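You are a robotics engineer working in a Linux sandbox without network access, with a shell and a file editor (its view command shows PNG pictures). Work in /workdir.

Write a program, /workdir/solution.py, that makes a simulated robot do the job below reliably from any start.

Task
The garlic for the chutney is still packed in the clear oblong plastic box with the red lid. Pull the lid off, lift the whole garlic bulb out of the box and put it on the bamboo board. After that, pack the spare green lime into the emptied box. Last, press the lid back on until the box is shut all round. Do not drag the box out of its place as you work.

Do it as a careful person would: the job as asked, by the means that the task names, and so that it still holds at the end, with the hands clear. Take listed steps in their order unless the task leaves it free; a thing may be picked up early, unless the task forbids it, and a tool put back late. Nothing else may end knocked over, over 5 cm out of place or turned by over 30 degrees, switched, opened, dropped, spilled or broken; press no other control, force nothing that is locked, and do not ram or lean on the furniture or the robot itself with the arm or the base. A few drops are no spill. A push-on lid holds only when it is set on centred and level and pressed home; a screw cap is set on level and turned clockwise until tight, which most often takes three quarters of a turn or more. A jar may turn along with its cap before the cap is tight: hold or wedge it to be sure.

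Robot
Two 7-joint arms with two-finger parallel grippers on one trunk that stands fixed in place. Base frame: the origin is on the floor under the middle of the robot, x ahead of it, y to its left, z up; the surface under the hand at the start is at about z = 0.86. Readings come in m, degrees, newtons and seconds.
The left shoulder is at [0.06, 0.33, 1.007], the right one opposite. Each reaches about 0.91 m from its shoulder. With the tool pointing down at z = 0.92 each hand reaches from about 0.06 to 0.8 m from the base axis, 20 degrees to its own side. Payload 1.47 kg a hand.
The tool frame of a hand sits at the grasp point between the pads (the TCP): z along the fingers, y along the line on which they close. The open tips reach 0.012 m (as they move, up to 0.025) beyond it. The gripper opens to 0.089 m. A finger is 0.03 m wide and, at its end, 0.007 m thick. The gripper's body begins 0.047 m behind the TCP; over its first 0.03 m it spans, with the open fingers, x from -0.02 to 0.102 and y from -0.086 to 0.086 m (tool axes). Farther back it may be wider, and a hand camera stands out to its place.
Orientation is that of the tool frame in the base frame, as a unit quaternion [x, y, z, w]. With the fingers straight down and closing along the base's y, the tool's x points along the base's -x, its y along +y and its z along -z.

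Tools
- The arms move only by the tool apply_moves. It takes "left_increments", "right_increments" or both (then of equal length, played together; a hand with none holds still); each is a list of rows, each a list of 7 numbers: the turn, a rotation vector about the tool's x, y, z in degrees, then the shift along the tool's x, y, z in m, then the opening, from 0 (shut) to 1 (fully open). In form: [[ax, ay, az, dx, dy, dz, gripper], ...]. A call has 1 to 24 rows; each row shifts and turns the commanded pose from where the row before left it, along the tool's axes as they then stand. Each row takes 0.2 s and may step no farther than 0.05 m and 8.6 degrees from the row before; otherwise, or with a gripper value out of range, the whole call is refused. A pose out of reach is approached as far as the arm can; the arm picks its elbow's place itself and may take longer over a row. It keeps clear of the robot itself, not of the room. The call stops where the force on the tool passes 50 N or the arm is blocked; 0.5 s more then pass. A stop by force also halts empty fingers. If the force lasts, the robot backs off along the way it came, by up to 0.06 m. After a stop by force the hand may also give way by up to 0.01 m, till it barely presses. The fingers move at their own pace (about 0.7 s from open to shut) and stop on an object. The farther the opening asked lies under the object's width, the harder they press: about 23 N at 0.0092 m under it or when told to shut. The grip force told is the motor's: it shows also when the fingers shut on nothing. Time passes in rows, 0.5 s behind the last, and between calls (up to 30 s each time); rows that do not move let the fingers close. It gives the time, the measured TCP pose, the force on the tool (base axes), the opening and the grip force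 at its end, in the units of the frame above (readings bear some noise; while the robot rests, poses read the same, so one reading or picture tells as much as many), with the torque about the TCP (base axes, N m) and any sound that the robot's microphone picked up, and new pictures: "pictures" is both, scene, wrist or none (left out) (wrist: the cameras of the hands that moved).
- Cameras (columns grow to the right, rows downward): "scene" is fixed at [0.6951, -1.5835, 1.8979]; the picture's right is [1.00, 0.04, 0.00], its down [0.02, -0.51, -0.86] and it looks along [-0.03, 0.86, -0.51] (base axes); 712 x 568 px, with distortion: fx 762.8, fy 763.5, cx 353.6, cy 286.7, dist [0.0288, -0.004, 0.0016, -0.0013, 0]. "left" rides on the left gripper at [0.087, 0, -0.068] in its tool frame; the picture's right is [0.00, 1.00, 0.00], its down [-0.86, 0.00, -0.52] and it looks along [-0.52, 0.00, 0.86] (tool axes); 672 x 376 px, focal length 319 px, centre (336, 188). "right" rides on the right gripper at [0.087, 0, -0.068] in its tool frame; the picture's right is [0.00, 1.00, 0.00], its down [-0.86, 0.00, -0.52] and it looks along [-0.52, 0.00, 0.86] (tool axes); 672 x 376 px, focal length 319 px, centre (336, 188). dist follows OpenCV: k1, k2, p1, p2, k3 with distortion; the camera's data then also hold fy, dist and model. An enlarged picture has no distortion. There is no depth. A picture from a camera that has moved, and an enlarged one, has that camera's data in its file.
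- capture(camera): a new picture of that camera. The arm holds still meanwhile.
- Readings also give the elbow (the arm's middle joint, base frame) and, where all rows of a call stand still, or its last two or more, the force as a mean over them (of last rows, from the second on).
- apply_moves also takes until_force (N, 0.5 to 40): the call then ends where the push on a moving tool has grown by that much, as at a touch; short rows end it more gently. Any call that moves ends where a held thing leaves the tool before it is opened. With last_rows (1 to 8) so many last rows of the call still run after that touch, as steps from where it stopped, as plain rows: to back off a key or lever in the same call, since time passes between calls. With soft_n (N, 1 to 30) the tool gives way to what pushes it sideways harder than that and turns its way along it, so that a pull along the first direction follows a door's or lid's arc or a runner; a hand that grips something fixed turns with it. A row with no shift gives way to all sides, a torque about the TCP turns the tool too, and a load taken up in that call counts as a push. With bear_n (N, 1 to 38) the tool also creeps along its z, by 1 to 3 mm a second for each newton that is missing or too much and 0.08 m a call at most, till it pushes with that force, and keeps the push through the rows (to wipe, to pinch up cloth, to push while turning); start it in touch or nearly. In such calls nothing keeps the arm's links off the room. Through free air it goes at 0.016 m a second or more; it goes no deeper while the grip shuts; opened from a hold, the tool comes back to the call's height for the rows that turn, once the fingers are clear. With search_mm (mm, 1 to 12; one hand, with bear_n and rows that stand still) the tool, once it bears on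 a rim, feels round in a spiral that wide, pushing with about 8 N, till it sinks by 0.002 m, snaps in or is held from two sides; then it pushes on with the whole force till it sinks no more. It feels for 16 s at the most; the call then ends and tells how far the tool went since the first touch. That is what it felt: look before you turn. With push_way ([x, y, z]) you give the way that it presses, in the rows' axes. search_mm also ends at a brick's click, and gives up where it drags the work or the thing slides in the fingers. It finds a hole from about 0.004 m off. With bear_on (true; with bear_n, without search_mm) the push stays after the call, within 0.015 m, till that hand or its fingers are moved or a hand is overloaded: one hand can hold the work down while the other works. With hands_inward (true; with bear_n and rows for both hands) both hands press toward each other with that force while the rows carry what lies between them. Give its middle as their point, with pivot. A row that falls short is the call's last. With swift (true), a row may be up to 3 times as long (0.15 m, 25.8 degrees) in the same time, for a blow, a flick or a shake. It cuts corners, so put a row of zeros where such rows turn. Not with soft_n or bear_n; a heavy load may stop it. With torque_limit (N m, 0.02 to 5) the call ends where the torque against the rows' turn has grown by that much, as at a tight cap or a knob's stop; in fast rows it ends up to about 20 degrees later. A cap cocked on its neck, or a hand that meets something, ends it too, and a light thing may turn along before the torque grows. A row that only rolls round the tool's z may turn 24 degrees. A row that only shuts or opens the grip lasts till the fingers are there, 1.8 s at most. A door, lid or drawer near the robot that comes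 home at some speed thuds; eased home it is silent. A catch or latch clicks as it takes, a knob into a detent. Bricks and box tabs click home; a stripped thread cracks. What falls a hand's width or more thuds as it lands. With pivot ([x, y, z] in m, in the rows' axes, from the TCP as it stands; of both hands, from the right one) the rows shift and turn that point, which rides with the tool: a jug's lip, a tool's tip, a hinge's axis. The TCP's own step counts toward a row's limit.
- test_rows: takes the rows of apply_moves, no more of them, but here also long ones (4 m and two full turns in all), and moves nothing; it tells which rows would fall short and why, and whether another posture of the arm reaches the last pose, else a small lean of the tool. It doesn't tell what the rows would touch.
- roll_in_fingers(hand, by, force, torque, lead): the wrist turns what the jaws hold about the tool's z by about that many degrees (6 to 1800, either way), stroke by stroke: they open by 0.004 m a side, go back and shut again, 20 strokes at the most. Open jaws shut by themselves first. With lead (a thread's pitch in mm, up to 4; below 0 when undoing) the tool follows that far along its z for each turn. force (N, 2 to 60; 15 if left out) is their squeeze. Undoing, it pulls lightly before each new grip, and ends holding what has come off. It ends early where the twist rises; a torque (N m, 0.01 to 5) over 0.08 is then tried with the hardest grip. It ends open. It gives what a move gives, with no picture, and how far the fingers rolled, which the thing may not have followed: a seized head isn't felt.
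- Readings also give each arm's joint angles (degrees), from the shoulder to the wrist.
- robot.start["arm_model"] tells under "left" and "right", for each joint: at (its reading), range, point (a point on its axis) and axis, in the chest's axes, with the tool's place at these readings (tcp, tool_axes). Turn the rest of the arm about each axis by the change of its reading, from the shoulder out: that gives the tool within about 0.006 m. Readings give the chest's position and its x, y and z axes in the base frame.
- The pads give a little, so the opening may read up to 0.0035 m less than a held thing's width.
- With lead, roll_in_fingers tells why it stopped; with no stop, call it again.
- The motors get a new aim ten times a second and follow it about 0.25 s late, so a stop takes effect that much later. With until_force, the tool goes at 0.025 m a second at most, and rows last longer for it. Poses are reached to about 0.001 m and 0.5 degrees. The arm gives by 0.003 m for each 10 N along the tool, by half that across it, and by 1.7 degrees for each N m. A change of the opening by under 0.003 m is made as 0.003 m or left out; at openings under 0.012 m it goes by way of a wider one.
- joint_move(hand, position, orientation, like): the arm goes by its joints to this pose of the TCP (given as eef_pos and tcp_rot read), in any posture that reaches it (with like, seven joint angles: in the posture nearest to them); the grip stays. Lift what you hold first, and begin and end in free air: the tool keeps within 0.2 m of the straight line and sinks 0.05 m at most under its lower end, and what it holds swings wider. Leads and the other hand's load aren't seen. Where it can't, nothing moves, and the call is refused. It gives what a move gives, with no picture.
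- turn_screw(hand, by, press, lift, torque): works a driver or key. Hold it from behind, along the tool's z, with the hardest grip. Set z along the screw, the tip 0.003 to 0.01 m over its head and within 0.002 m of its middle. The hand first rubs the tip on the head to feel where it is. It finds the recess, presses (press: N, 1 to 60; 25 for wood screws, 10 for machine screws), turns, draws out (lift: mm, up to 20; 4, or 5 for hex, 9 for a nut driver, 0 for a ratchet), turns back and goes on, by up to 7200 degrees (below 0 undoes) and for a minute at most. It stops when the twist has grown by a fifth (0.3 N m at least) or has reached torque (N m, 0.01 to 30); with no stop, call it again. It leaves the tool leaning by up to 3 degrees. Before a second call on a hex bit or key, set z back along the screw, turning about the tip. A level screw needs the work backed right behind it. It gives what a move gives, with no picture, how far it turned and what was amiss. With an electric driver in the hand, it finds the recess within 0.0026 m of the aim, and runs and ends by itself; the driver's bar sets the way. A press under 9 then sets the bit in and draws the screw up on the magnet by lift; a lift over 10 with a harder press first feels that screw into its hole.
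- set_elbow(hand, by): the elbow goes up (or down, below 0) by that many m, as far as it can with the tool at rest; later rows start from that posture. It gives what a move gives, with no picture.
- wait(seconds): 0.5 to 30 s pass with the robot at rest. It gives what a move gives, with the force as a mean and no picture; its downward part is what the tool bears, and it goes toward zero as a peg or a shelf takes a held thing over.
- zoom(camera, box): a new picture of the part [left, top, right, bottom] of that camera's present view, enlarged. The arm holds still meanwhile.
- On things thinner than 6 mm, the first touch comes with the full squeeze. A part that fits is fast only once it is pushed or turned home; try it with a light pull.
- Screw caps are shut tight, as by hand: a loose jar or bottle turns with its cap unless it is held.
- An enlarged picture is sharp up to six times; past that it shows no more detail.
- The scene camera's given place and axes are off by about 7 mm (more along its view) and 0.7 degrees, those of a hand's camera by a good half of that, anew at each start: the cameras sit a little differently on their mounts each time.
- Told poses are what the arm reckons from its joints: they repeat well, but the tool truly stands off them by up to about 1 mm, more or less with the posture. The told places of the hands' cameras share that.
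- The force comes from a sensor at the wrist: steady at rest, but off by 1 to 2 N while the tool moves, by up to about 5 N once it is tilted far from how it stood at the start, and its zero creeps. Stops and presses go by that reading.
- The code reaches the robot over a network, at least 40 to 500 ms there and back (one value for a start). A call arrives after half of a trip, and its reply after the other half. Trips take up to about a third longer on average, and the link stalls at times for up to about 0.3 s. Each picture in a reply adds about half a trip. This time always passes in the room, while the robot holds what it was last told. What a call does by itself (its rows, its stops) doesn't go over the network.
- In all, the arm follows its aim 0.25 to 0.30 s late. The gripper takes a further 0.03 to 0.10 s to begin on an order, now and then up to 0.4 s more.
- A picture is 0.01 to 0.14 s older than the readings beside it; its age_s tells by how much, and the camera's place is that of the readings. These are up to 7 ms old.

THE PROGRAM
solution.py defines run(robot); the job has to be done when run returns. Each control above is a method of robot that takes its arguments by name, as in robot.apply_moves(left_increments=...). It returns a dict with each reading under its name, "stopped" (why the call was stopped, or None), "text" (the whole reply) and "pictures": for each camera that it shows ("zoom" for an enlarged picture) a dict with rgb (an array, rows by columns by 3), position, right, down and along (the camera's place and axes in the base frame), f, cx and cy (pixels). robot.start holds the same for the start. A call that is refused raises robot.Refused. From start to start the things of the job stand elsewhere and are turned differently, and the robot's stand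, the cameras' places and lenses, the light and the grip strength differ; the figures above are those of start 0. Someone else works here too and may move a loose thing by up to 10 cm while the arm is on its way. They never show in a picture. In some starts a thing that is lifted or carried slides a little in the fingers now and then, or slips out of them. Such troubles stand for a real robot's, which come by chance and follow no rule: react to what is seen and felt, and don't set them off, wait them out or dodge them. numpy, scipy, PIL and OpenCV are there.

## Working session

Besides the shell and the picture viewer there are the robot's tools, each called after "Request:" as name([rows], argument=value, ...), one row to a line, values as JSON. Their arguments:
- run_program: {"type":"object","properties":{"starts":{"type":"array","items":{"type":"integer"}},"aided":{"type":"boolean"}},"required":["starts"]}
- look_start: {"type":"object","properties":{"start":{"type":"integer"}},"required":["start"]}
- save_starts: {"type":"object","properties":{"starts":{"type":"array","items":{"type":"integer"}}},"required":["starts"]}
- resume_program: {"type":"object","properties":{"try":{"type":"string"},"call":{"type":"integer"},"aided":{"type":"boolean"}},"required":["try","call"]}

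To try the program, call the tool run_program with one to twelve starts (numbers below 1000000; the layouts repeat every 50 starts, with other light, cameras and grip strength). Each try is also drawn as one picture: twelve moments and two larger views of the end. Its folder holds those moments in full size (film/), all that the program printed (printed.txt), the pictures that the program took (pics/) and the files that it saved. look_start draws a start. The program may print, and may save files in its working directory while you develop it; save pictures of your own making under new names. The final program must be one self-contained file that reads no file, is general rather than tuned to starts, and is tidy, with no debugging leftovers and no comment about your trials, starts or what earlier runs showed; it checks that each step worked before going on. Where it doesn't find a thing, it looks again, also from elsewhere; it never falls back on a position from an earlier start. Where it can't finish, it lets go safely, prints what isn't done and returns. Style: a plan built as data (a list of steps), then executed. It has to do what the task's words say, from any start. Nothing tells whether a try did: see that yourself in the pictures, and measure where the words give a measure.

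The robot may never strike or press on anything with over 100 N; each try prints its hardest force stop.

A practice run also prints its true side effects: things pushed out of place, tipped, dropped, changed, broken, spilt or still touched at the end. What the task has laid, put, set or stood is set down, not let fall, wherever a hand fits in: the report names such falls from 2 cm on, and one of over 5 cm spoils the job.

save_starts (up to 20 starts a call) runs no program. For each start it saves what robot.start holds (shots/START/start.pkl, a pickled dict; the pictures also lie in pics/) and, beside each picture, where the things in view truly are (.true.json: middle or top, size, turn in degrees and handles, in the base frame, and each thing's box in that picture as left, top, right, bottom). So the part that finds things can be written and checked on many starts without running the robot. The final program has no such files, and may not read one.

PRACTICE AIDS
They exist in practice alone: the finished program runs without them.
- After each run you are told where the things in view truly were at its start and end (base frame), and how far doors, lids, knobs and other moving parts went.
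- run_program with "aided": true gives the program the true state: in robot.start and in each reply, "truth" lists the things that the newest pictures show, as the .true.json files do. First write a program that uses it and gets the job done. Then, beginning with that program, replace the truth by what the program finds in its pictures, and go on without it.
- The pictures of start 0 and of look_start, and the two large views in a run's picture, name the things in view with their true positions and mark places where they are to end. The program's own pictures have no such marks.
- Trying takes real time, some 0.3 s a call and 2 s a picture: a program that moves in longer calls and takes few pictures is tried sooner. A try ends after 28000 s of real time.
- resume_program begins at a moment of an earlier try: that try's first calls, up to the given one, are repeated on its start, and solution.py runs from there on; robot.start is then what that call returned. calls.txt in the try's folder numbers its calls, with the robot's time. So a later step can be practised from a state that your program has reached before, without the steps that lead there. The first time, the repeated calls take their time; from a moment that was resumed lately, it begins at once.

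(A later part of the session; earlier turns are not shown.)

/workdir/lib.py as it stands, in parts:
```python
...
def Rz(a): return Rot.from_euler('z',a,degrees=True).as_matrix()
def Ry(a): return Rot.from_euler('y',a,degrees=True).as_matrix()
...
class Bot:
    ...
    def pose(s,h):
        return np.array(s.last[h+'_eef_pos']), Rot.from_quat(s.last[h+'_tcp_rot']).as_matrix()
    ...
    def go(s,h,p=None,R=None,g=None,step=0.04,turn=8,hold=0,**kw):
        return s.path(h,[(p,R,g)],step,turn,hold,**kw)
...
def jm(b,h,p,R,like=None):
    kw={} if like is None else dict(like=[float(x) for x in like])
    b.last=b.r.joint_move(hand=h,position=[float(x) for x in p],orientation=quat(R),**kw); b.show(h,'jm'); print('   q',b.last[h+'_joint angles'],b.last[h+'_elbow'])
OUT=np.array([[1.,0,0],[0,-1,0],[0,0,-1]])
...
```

Request:
resume_program(try="runs/006_start0", call=20, aided=true)

```text
start 0: the program ran to its end; ended at 93 s after 33 calls; force stops 0; side effects: none; picture: runs/007_start0/film.png
truly, at the start (base frame, m): food box middle [0.53, -0.02, 0.89], turned 0.0 degrees; garlic bulb middle [0.529, -0.021, 0.89], turned -90.0 degrees; bamboo board middle [0.813, -0.165, 0.869], turned -94.0 degrees; lime middle [0.454, 0.244, 0.884]; food box top [0.53, -0.02, 0.864], turned 0.0 degrees; lid middle [0.53, -0.02, 0.919], turned 0.0 degrees; garlic clove middle [0.682, 0.192, 0.87], turned -142.0 degrees
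truly, at the end (base frame, m): food box middle [0.532, -0.02, 0.89], turned 0.0 degrees; garlic bulb middle [0.531, -0.021, 0.89], turned -90.0 degrees; bamboo board middle [0.813, -0.165, 0.869], turned -94.0 degrees; lime middle [0.454, 0.244, 0.884]; food box top [0.532, -0.02, 0.864], turned 0.0 degrees; lid middle [0.532, -0.02, 0.919], turned 0.0 degrees; garlic clove middle [0.682, 0.192, 0.87], turned -142.0 degrees; garlic clove middle [0.688, 0.229, 0.87], turned 126.0 degrees; small steel plate middle [0.71, 0.205, 0.868], turned -90.0 degrees; garlic clove middle [0.714, 0.173, 0.87], turned -90.0 degrees; garlic clove middle [0.725, 0.23, 0.87], turned 94.0 degrees; small steel bowl middle [0.68, 0.385, 0.88], turned -90.0 degrees; garlic clove middle [0.74, 0.199, 0.87], turned 2.0 degrees; small steel bowl middle [0.77, 0.33, 0.88], turned -90.0 degrees; tempering pan middle [0.762, -0.219, 0.917], turned -90.0 degrees; flowered dish middle [0.824, -0.197, 0.892], turned -90.0 degrees
truly, parts that move: top left counter drawer slides from 0 (shut) to 705 (open) mm: 0 at the start, 0 to 0 on the way, 0 at the end; second left counter drawer slides from 0 (shut) to 705 (open) mm: 0 at the start, 0 to 0 on the way, 0 at the end
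  0.002 -1.   ] y=[-0.    -1.    -0.002] F=[0.4, 0.0, 0.5] M=[-0.01, 0.05, 0.0] w=0.012 gf=23.4 stop=None
   T food box [0.53, -0.02, 0.89] 0.0 0 [0.86, 0.921]
   T lid [0.53, -0.02, 0.923] 0.0 2 [0.912, 0.935]
   T garlic bulb [0.529, -0.021, 0.89] -90.0 3 [0.862, 0.918]
   T lime [0.454, 0.244, 0.884] None None None
 t=77.0 right p=[ 0.4962 -0.0636  0.9516] z=[-0.002  0.002 -1.   ] y=[-0.    -1.    -0.002] F=[0.3, -0.4, 0.3] M=[0.06, 0.05, 0.0] w=0.0313 gf=0.1 stop=None
 t=78.2 right p=[ 0.4954 -0.0636  0.9794] z=[ 0.006  0.002 -1.   ] y=[ 0.    -1.    -0.002] F=[0.1, -0.5, 0.8] M=[0.06, 0.02, 0.0] w=0.0313 gf=0.0 stop=None
   T food box [0.53, -0.02, 0.89] 0.0 0 [0.86, 0.921]
   T lid [0.53, -0.02, 0.921] 0.0 0 [0.912, 0.929]
   T garlic bulb [0.53, -0.021, 0.89] -90.0 3 [0.862, 0.918]
   T lime [0.454, 0.244, 0.884] None None None
 t=80.7 right p=[ 0.5298 -0.0202  0.9642] z=[-0.002 -0.008 -1.   ] y=[-0.002 -1.     0.008] F=[-0.6, -0.5, 0.4] M=[0.05, -0.06, 0.0] w=0.0 gf=17.8 stop=None
 t=84.5 right p=[ 0.5308 -0.0195  0.9495] z=[ 0.004  0.004 -1.   ] y=[-0.002 -1.    -0.004] F=[-0.5, -0.7, 1.6] M=[0.01, 0.01, 0.0] w=0.0 gf=17.2 stop=stopped in row 14 (right hand): the force on the tool changed by as mu
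   T food box [0.531, -0.02, 0.89] 0.0 0 [0.86, 0.921]
   T lid [0.531, -0.02, 0.921] 0.0 0 [0.912, 0.929]
   T garlic bulb [0.53, -0.021, 0.89] -90.0 3 [0.862, 0.918]
   T lime [0.454, 0.244, 0.884] None None None
 t=87.3 right p=[ 0.5303 -0.02    0.9481] z=[ 0.004  0.004 -1.   ] y=[ 0.006 -1.    -0.004] F=[0.0, -0.1, 0.5] M=[0.01, 0.01, -0.01] w=0.0 gf=17.5 stop=stopped in row 6 (right hand): the force on the tool changed by as muc
     ['heard: snap']
 t=89.5 right p=[ 0.5307 -0.0195  0.9479] z=[-0.004  0.004 -1.   ] y=[ 0.006 -1.    -0.004] F=[0.0, -0.6, 1.0] M=[0.03, 0.01, -0.01] w=0.0 gf=17.1 stop=stopped in row 6 (right hand): the force on the tool changed by as muc
   T food box [0.532, -0.02, 0.89] 0.0 0 [0.86, 0.921]
   T lid [0.532, -0.02, 0.919] 0.0 0 [0.911, 0.928]
   T garlic bulb [0.531, -0.021, 0.89] -90.0 3 [0.862, 0.918]
   T lime [0.454, 0.244, 0.884] None None None
 t=91.7 right p=[ 0.5287 -0.0203  0.9998] z=[-0.004 -0.004 -1.   ] y=[-0.004 -1.     0.004] F=[-0.2, -0.3, -0.1] M=[0.05, -0.01, -0.01] w=0.0 gf=17.8 stop=None
   T food box [0.532, -0.02, 0.89] 0.0 0 [0.86, 0.921]
   T lid [0.532, -0.02, 0.919] 0.0 0 [0.911, 0.928]
   T garlic bulb [0.531, -0.021, 0.89] -90.0 3 [0.862, 0.918]
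   T lime [0.454, 0.244, 0.884] None None None
```

```bash
cd /workdir; d=$(ls -d runs/* | tail -1); echo $d; cut -c1-230 $d/printed.txt | grep -v "T lime\|T garlic"; ls $d/pics | grep png; cat $d/calls.txt | tr '\n' ';'
```

```text
runs/007_start0
 t=42.4 right p=[ 0.4955 -0.0632  0.9988] z=[ 0.004 -0.002 -1.   ] y=[-0.002 -1.     0.002] F=[0.5, -0.4, 0.0] M=[0.04, 0.08, 0.0] w=0.012 gf=22.7 stop=None
 t=44.4 right p=[ 0.4667 -0.2348  0.999 ] z=[-0.002  0.002 -1.   ] y=[-0.    -1.    -0.002] F=[0.1, 0.0, -0.1] M=[-0.01, 0.04, 0.0] w=0.012 gf=23.0 stop=None
   T lid [0.501, -0.192, 0.97] 0.0 0 [0.961, 0.978]
 t=47.7 left p=[ 0.4721 -0.0199  0.886 ] z=[ 0.927  0.001 -0.375] y=[-0.001 -1.    -0.006] F=[-3.6, -0.8, 2.4] M=[0.05, 0.15, 0.12] w=0.0888 gf=0.0 stop=None
 t=49.4 left p=[ 0.4148 -0.0193  0.8895] z=[ 0.926 -0.001 -0.377] y=[-0.002 -1.    -0.004] F=[-3.1, -0.7, 2.6] M=[0.05, 0.18, 0.11] w=0.0888 gf=0.1 stop=None
 t=51.2 left p=[ 0.3898 -0.0196  1.0007] z=[ 0.926 -0.003 -0.377] y=[-0.002 -1.     0.003] F=[-3.4, -0.3, 2.2] M=[0.03, 0.12, 0.06] w=0.0888 gf=0.0 stop=None
jm t=54.4 left p=[ 0.5296 -0.0206  1.0296] z=[ 0.     0.002 -1.   ] y=[-0.002 -1.    -0.002] F=[0.0, 0.1, 0.1] M=[0.0, -0.03, 0.0] w=0.0888 gf=0.1 stop=None
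   q [38.6, 22.3, -2.4, 77.4, 0.8, 80.3, 36.2] [0.1861, 0.2322, 1.2581]
 t=56.6 left p=[ 0.4703 -0.0194  1.0005] z=[ 0.004  0.002 -1.   ] y=[ 0.    -1.    -0.002] F=[0.0, 0.4, 0.0] M=[-0.04, 0.0, 0.0] w=0.0888 gf=0.0 stop=None
 t=58.3 left p=[ 0.4427 -0.0193  1.0497] z=[ 0.002 -0.006 -1.   ] y=[ 0.002 -1.     0.006] F=[0.0, 0.3, -0.5] M=[-0.02, 0.01, 0.0] w=0.0888 gf=0.0 stop=None
 t=60.9 left p=[0.5307 0.2298 1.0808] z=[-0.004 -0.002 -1.   ] y=[ 0.    -1.     0.002] F=[0.1, -0.5, 0.2] M=[0.07, 0.01, -0.01] w=0.0888 gf=0.0 stop=None
 t=63.4 right p=[ 0.4951 -0.0635  0.9982] z=[-0.002  0.002 -1.   ] y=[-0.    -1.    -0.002] F=[0.0, -0.1, 0.3] M=[-0.02, 0.02, -0.01] w=0.012 gf=23.1 stop=None
   T lid [0.529, -0.021, 0.969] 0.0 0 [0.96, 0.977]
   T food box [0.53, -0.02, 0.89] 0.0 0 [0.86, 0.921]
 t=65.2 right p=[ 0.4957 -0.0637  0.9653] z=[ 0.002 -0.004 -1.   ] y=[-0.    -1.     0.004] F=[0.2, -0.3, 0.0] M=[0.03, 0.04, 0.01] w=0.012 gf=22.5 stop=None
 t=67.7 right p=[ 0.4959 -0.0635  0.9557] z=[-0.002  0.002 -1.   ] y=[-0.    -1.    -0.002] F=[0.1, -0.1, -0.1] M=[0.0, 0.02, -0.01] w=0.012 gf=22.6 stop=stopped in row 8 (right hand): the force on the tool changed by as muc
   T food box [0.53, -0.02, 0.89] 0.0 0 [0.86, 0.921]
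   T lid [0.53, -0.02, 0.928] 0.0 3 [0.916, 0.939]
 t=69.9 right p=[ 0.4959 -0.0635  0.9547] z=[-0.002  0.002 -1.   ] y=[-0.    -1.    -0.002] F=[0.4, -0.2, 0.0] M=[0.02, 0.07, -0.01] w=0.012 gf=22.5 stop=None
   T food box [0.53, -0.02, 0.89] 0.0 0 [0.86, 0.921]
   T lid [0.53, -0.02, 0.927] 0.0 2 [0.915, 0.938]
 t=72.2 right p=[ 0.4962 -0.0634  0.9536] z=[-0.002  0.002 -1.   ] y=[-0.    -1.    -0.002] F=[0.1, -0.2, 0.0] M=[0.02, 0.03, -0.01] w=0.012 gf=22.7 stop=None
   T food box [0.53, -0.02, 0.89] 0.0 0 [0.86, 0.921]
   T lid [0.53, -0.02, 0.925] 0.0 2 [0.914, 0.937]
 t=74.4 right p=[ 0.4962 -0.0636  0.9516] z=[-0.002  0.002 -1.   ] y=[-0.    -1.    -0.002] F=[0.4, 0.0, 0.5] M=[-0.01, 0.05, 0.0] w=0.012 gf=23.4 stop=None
   T food box [0.53, -0.02, 0.89] 0.0 0 [0.86, 0.921]
   T lid [0.53, -0.02, 0.923] 0.0 2 [0.912, 0.935]
 t=77.0 right p=[ 0.4962 -0.0636  0.9516] z=[-0.002  0.002 -1.   ] y=[-0.    -1.    -0.002] F=[0.3, -0.4, 0.3] M=[0.06, 0.05, 0.0] w=0.0313 gf=0.1 stop=None
 t=78.2 right p=[ 0.4954 -0.0636  0.9794] z=[ 0.006  0.002 -1.   ] y=[ 0.    -1.    -0.002] F=[0.1, -0.5, 0.8] M=[0.06, 0.02, 0.0] w=0.0313 gf=0.0 stop=None
   T food box [0.53, -0.02, 0.89] 0.0 0 [0.86, 0.921]
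   T lid [0.53, -0.02, 0.921] 0.0 0 [0.912, 0.929]
 t=80.7 right p=[ 0.5298 -0.0202  0.9642] z=[-0.002 -0.008 -1.   ] y=[-0.002 -1.     0.008] F=[-0.6, -0.5, 0.4] M=[0.05, -0.06, 0.0] w=0.0 gf=17.8 stop=None
 t=84.5 right p=[ 0.5308 -0.0195  0.9495] z=[ 0.004  0.004 -1.   ] y=[-0.002 -1.    -0.004] F=[-0.5, -0.7, 1.6] M=[0.01, 0.01, 0.0] w=0.0 gf=17.2 stop=stopped in row 14 (right hand): the force on the tool changed by as mu
   T food box [0.531, -0.02, 0.89] 0.0 0 [0.86, 0.921]
   T lid [0.531, -0.02, 0.921] 0.0 0 [0.912, 0.929]
 t=87.3 right p=[ 0.5303 -0.02    0.9481] z=[ 0.004  0.004 -1.   ] y=[ 0.006 -1.    -0.004] F=[0.0, -0.1, 0.5] M=[0.01, 0.01, -0.01] w=0.0 gf=17.5 stop=stopped in row 6 (right hand): the force on the tool changed by as muc
     ['heard: snap']
 t=89.5 right p=[ 0.5307 -0.0195  0.9479] z=[-0.004  0.004 -1.   ] y=[ 0.006 -1.    -0.004] F=[0.0, -0.6, 1.0] M=[0.03, 0.01, -0.01] w=0.0 gf=17.1 stop=stopped in row 6 (right hand): the force on the tool changed by as muc
   T food box [0.532, -0.02, 0.89] 0.0 0 [0.86, 0.921]
   T lid [0.532, -0.02, 0.919] 0.0 0 [0.911, 0.928]
 t=91.7 right p=[ 0.5287 -0.0203  0.9998] z=[-0.004 -0.004 -1.   ] y=[-0.004 -1.     0.004] F=[-0.2, -0.3, -0.1] M=[0.05, -0.01, -0.01] w=0.0 gf=17.8 stop=None
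   T food box [0.532, -0.02, 0.89] 0.0 0 [0.86, 0.921]
   T lid [0.532, -0.02, 0.919] 0.0 0 [0.911, 0.928]
028_scene.png
030_right.png
030_scene.png
031_left.png
033_left.png
034_left.png
037_left.png
038_left.png
040_left.png
041_left.png
042_right.png
042_scene.png
045_zoom.png
048_zoom.png
050_zoom.png
052_zoom.png
056_zoom.png
060_zoom.png
064_zoom.png
066_zoom.png
1 4.1 s joint_move;2 10.6 s joint_move;3 12.3 s apply_moves;4 15.8 s apply_moves;5 16.4 s zoom;6 18.9 s apply_moves;7 20.9 s apply_moves;8 24.1 s apply_moves;9 26.2 s apply_moves;10 26.9 s zoom;11 28.7 s apply_moves;12 30.2 s apply_moves;13 31.6 s apply_moves;14 33.0 s apply_moves;15 33.5 s zoom;16 35.4 s apply_moves;17 36.8 s apply_moves;18 37.2 s zoom;19 38.8 s apply_moves;20 40.4 s apply_moves;21 40.9 s capture;22 42.4 s apply_moves;23 44.4 s apply_moves;24 45.4 s capture;25 47.7 s apply_moves;26 49.4 s apply_moves;27 51.2 s apply_moves;28 54.4 s joint_move;29 54.9 s capture;30 56.6 s apply_moves;31 58.3 s apply_moves;32 60.9 s apply_moves;33 63.4 s apply_moves;34 65.2 s apply_moves;35 67.7 s apply_moves;36 68.2 s zoom;37 69.9 s apply_moves;38 70.5 s zoom;39 72.2 s apply_moves;40 72.8 s zoom;41 74.4 s apply_moves;42 74.9 s zoom;43 77.0 s apply_moves;44 78.2 s apply_moves;45 78.8 s zoom;46 80.7 s apply_moves;47 84.5 s apply_moves;48 85.0 s zoom;49 87.3 s apply_moves;50 89.5 s apply_moves;51 90.1 s zoom;52 91.7 s apply_moves;53 92.2 s zoom;
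```

```bash
cd /workdir; cat > mont.py <<'E'
import sys
from PIL import Image, ImageDraw
def mont(files,out,cols=2,scale=1.0):
    ims=[Image.open(f).convert('RGB') for f in files]
    ims=[i.resize((int(i.width*scale),int(i.height*scale)),Image.LANCZOS) for i in ims]
    w=max(i.width for i in ims); h=max(i.height for i in ims); rows=(len(ims)+cols-1)//cols
    W=Image.new('RGB',(w*cols,h*rows))
    for k,(i,f) in enumerate(zip(ims,files)):
        ImageDraw.Draw(i).text((3,3),'/'.join(f.split('/')[-3:]),fill=(255,255,0)); W.paste(i,((k%cols)*w,(k//cols)*h))
    W.save(out)
if __name__=='__main__':
    mont(sys.argv[3:],'/workdir/m.png',int(sys.argv[1]),float(sys.argv[2]))
E
P=runs/007_start0/pics; python3 mont.py 2 1.3 $P/030_right.png $P/033_left.png $P/034_left.png $P/037_left.png $P/038_left.png $P/040_left.png $P/041_left.png $P/042_right.png
```

```text
(no output)
```

View /workdir/m.png

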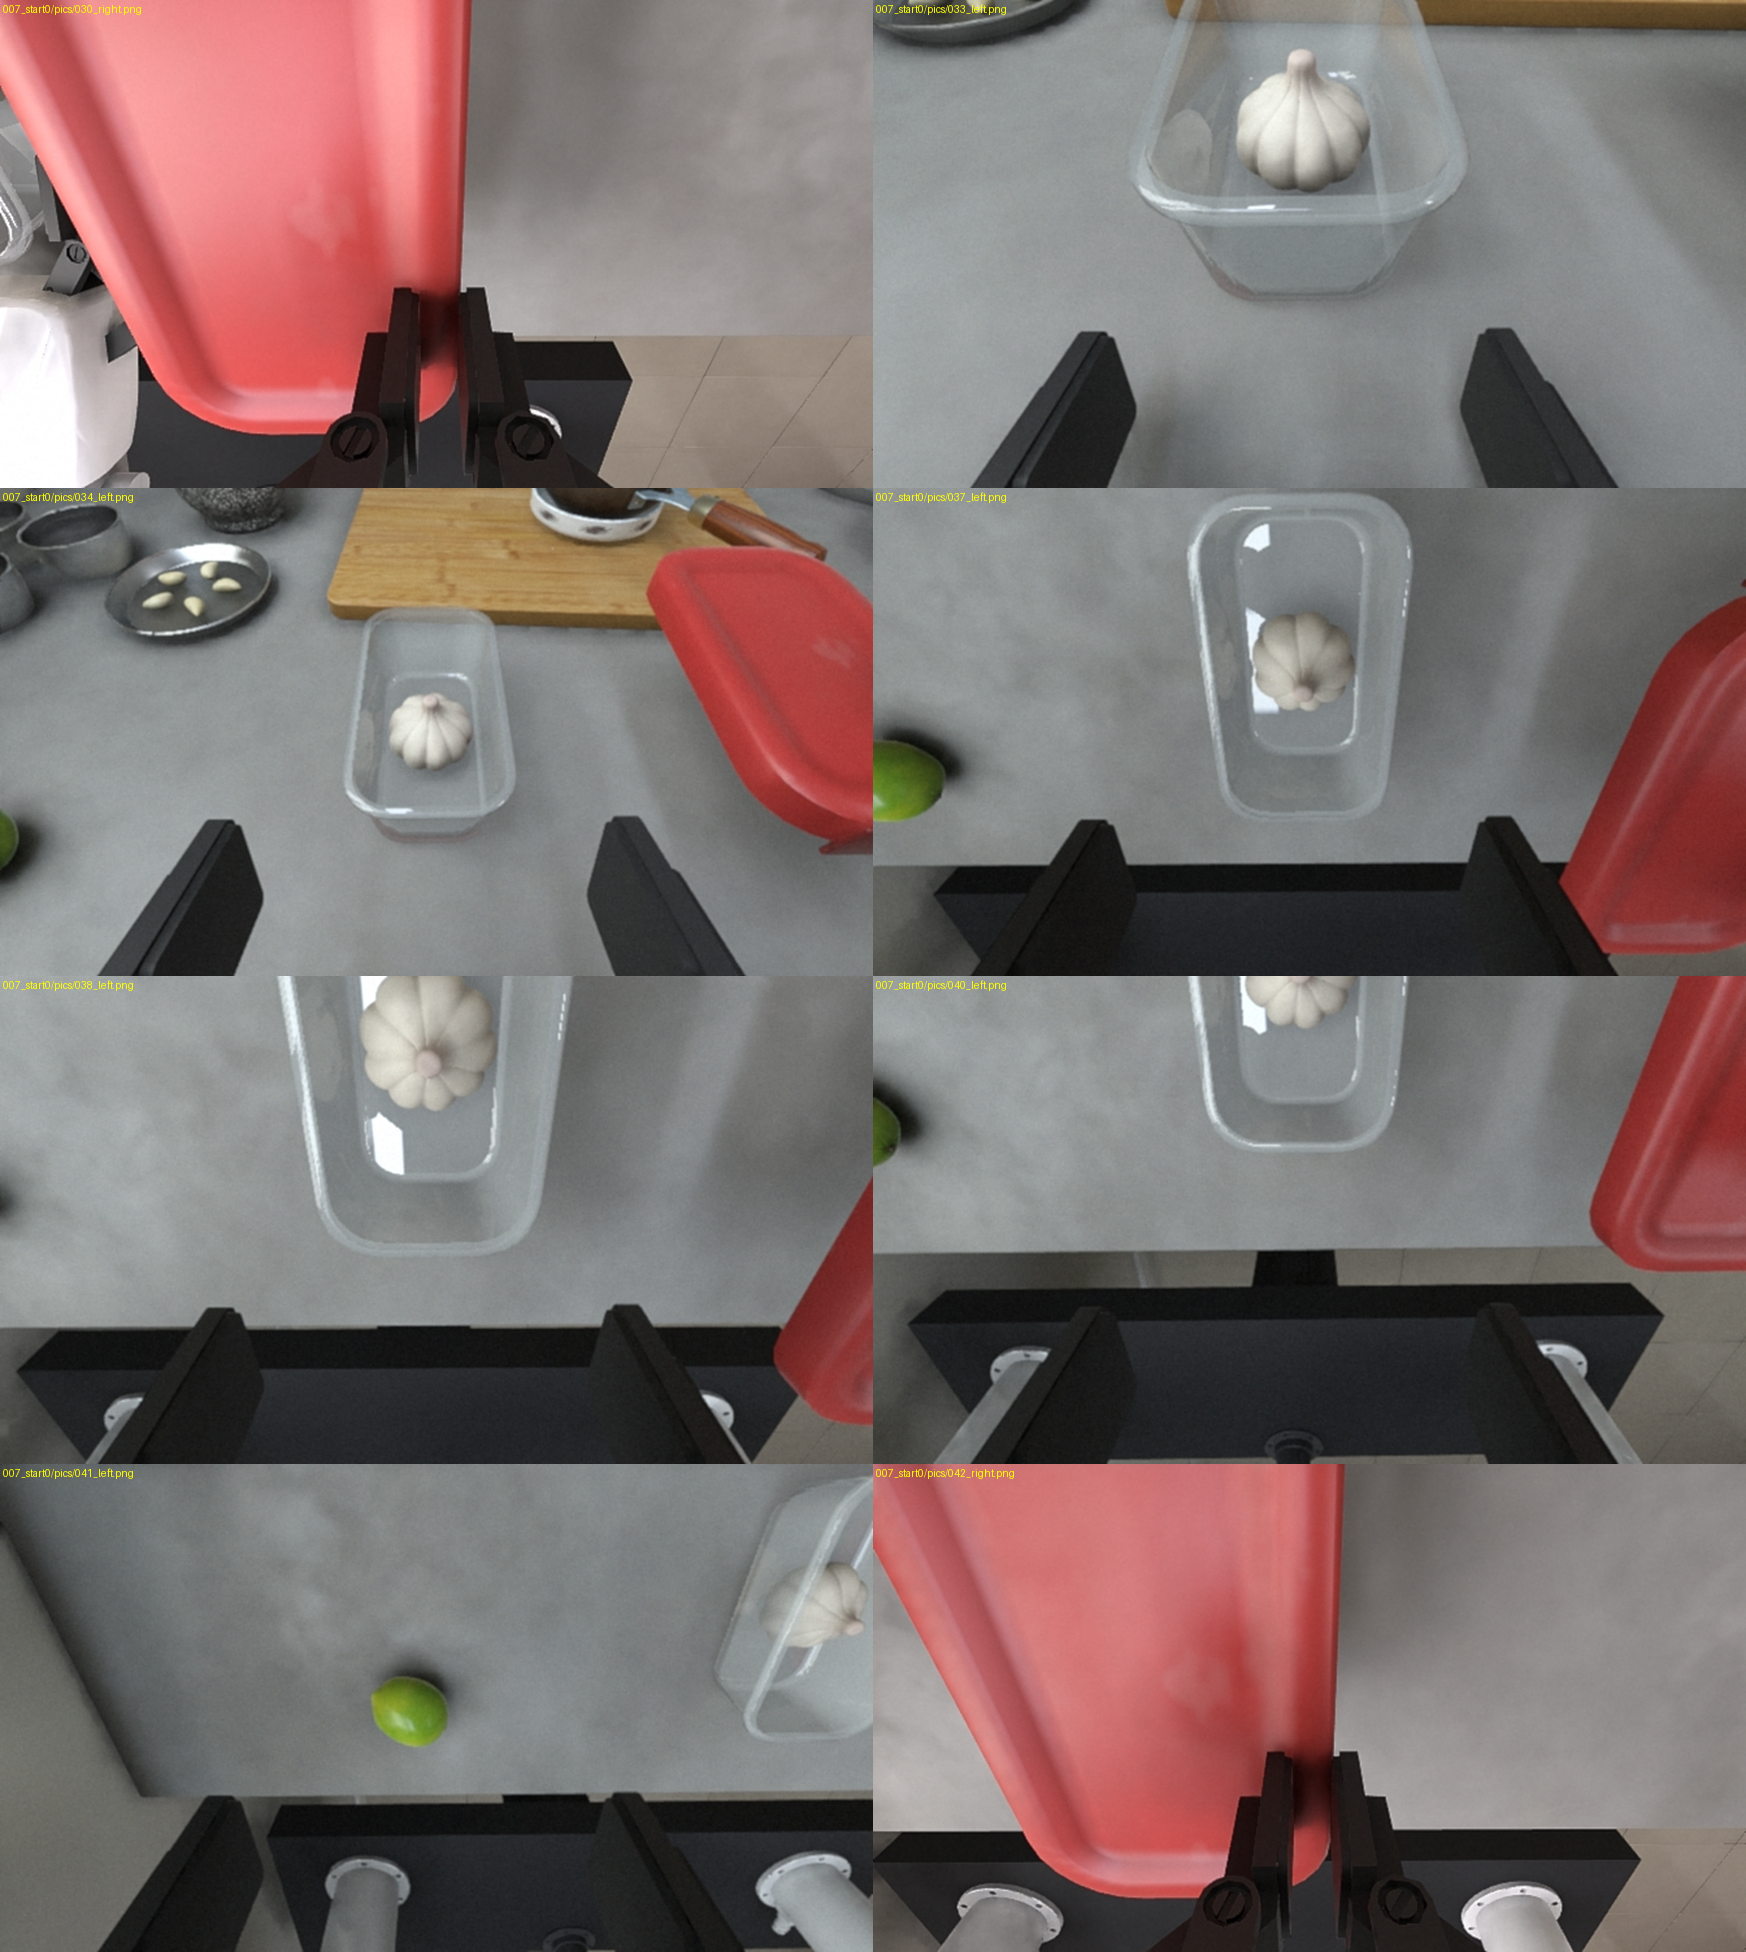

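```bash
cd /workdir; cat > p1.py <<'E'
import pickle
LOG=[]
def lean(yaw,t):
    # tool x toward azimuth yaw, fingers leaning toward that azimuth by t
    return Rz(yaw)@Ry(-t)@OUT
def T(b,n):
    return b.tr.get(n)
def upd(b,tag):
    r=b.last
    for t in r.get('truth',[]):
        if 'centre' in t and t['name'] in('lid','food box','lime','garlic bulb','bamboo board'):
            o=b.tr.get(t['name'])
            if o and np.linalg.norm(np.array(o['centre'])-t['centre'])>0.002: print('   MOVED',tag,t['name'],o['centre'],'->',t['centre'],t.get('yaw'),t.get('tilt'))
            b.tr[t['name']]=t
    for k,p in r.get('pictures',{}).items():
        LOG.append(dict(tag=tag,cam=k,pic={**p,'rgb':cv2.imencode('.png',p['rgb'])[1]},truth=dict(b.tr),poses={h:b.pose(h) for h in('left','right')},w={h:r[h+'_width'] for h in('left','right')}))
def look(b,h,p,R,tag,g=None):
    b.go(h,p,R,g,pictures='wrist'); upd(b,tag)
def C(b,n): return np.array(b.tr[n]['centre'])
def run(robot):
    try: main(robot)
    finally: pickle.dump(LOG,open('log.pkl','wb'))
def main(robot):
    b=Bot(robot); b.tr={}; upd(b,'start')
    def at(x,y,z,n='food box'):
        c=C(b,n); c[2]=0; return c+Rz(b.tr[n]['yaw'])@[x,y,z]
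    def Y(n='food box'): return b.tr[n]['yaw']
    def views(h):
        for yaw,z in((0,1.16),(90,1.04),(0,1.10),(-90,1.04)):
            R=lean(yaw,0); look(b,h,at(0,0,z)+R[:,0]*(0.025 if yaw==0 else 0.0),R,f'cal{yaw}')
    def lpark(): return [at(0.05,0,0)[0],0.29,1.15]
    jm(b,'left',lpark(),OUT,[5,0,0,90,0,90,5])
    jm(b,'right',at(0,-0.1,1.16),OUT,[30,10,0,90,0,80,30])
    views('right')
    b.go('right',at(0,-0.26,1.12),OUT,g=0.4)
    look(b,'left',lpark(),OUT,'lime')
    views('left')
    look(b,'left',at(-0.02,0,1.1),lean(0,45),'board')
    H=lean(Y(),68)
    jm(b,'left',at(-0.14,0,1.0),H,[55,15,10,140,-105,70,155])
    look(b,'left',at(-0.125,0,0.90),lean(Y(),68),'prehold')
    H=lean(Y(),68)
    b.go('left',at(-0.115,0,0.888),H)
    b.go('left',at(-0.058,0,0.8855),H,step=0.01,until_force=4)
    b.go('left',g=0,hold=3)
    R=lean(Y(),0)
    b.go('right',at(-0.035,-0.044,1.0),R)
    look(b,'right',at(-0.035,-0.044,0.965),R,'prepinch')
    b.go('right',at(-0.035,-0.044,0.94),R,step=0.002,until_force=2)
    b.go('right',g=0,hold=3,pictures='wrist'); upd(b,'pinched')
    p=b.pose('right')[0]
    b.go('right',p+[0,0,0.016],step=0.002)
    b.go('right',p+[0,0,0.02],step=0.01)
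    look(b,'right',at(-0.06,-0.19,p[2]+0.02),R,'lidcarry')
    b.go('right',at(-0.06,-0.19,0.915),R,step=0.02)
    b.go('right',at(-0.06,-0.19,0.89),R,step=0.002,until_force=2)
    b.go('right',g=0.4,hold=2)
    look(b,'right',at(-0.0,-0.17,1.10),R,'liddown')
    b.go('right',at(0,-0.3,1.12),OUT)
    b.go('left',g=1,hold=3)
    b.go('left',at(-0.115,0,0.89),H,step=0.02)
    b.go('left',at(-0.14,0,1.02),H)
    jm(b,'left',at(0.025,0,1.1),OUT,[45,10,0,90,0,80,40])
    look(b,'left',at(0.025,0,1.1),OUT,'open')
    G=lean(Y()+90,0)
    g=C(b,'garlic bulb')
    look(b,'left',[g[0],g[1],0.98],G,'pregarlic',g=0.9)
    g=C(b,'garlic bulb')
    b.go('left',[g[0],g[1],0.96],G)
    b.go('left',[g[0],g[1],0.889],G,step=0.005,until_force=4)
    b.go('left',g=0,hold=3)
    look(b,'left',[g[0],g[1],0.975],G,'garlicup')
    spot=C(b,'bamboo board')+[-0.088,0.175,0]
    az=np.degrees(np.arctan2(spot[1]-0.33,spot[0]-0.06))
    P=lean(az,25)
    look(b,'left',[spot[0],spot[1],0.96],P,'garlicover')
    b.go('left',[spot[0],spot[1],0.92],P)
    b.go('left',[spot[0],spot[1],0.89],P,step=0.002,until_force=2)
    b.go('left',g=0.9,hold=3)
    look(b,'left',b.pose('left')[0]-P[:,2]*0.1,P,'garlicdown')
    b.go('left',at(0.03,0.1,1.1),OUT)
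    look(b,'left',lpark(),OUT,'lime')
    for k in range(2):
        l=C(b,'lime')
        L=lean(90,40) if l[1]>0.3 else lean(90,0)
        look(b,'left',l-L[:,2]*0.1,L,'prelime')
        if np.linalg.norm(C(b,'lime')-l)<0.003: break
    print('   q',b.last['left_joint angles'],b.last['left_elbow'])
    b.go('left',l-L[:,2]*0.05,L)
    b.go('left',l-L[:,2]*0.007,L,step=0.005,until_force=4)
    b.go('left',g=0,hold=3)
    look(b,'left',l-L[:,2]*0.1,L,'limeup')
    G=lean(Y()+90,0)
    look(b,'left',at(0,0,0.985),G,'limeover')
    b.go('left',at(0,0,0.94),G)
    b.go('left',at(0,0,0.88),G,step=0.003,until_force=2)
    b.go('left',g=0.8,hold=3)
    look(b,'left',at(0,0,1.04),G,'limedown')
    b.go('left',at(0,0.15,1.12),OUT); b.go('left',lpark(),OUT)
    look(b,'right',at(0.025,0,1.1),OUT,'open')
    look(b,'right',at(0.025,0,1.05,'lid'),OUT,'lidlying')
    R=lean(Y('lid'),0)
    look(b,'right',at(0,-0.044,0.925,'lid'),R,'prepinch2')
    b.go('right',at(0,-0.044,0.92,'lid'),R)
    b.go('right',at(0,-0.044,0.885,'lid'),R,step=0.002,until_force=2)
    b.go('right',g=0,hold=3)
    b.go('right',b.pose('right')[0]+[0,0,0.075],step=0.02)
    R=lean(Y(),0)
    look(b,'right',at(0,-0.043,0.975),R,'lidover')
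    b.go('right',at(0,-0.043,0.965),R)
    b.go('right',at(0,-0.043,0.951),R,step=0.002,until_force=4)
    b.go('right',g=0.4,hold=2)
    look(b,'right',at(0.025,0,1.1),OUT,'lidloose',g=0)
    b.go('right',at(0,0,0.96),R)
    b.go('right',at(0,0,0.935),R,step=0.002,until_force=20)
    look(b,'right',at(0.025,0,1.1),OUT,'shut',g=1)
E
cat lib.py p1.py > solution.py
```

```text
(no output)
```

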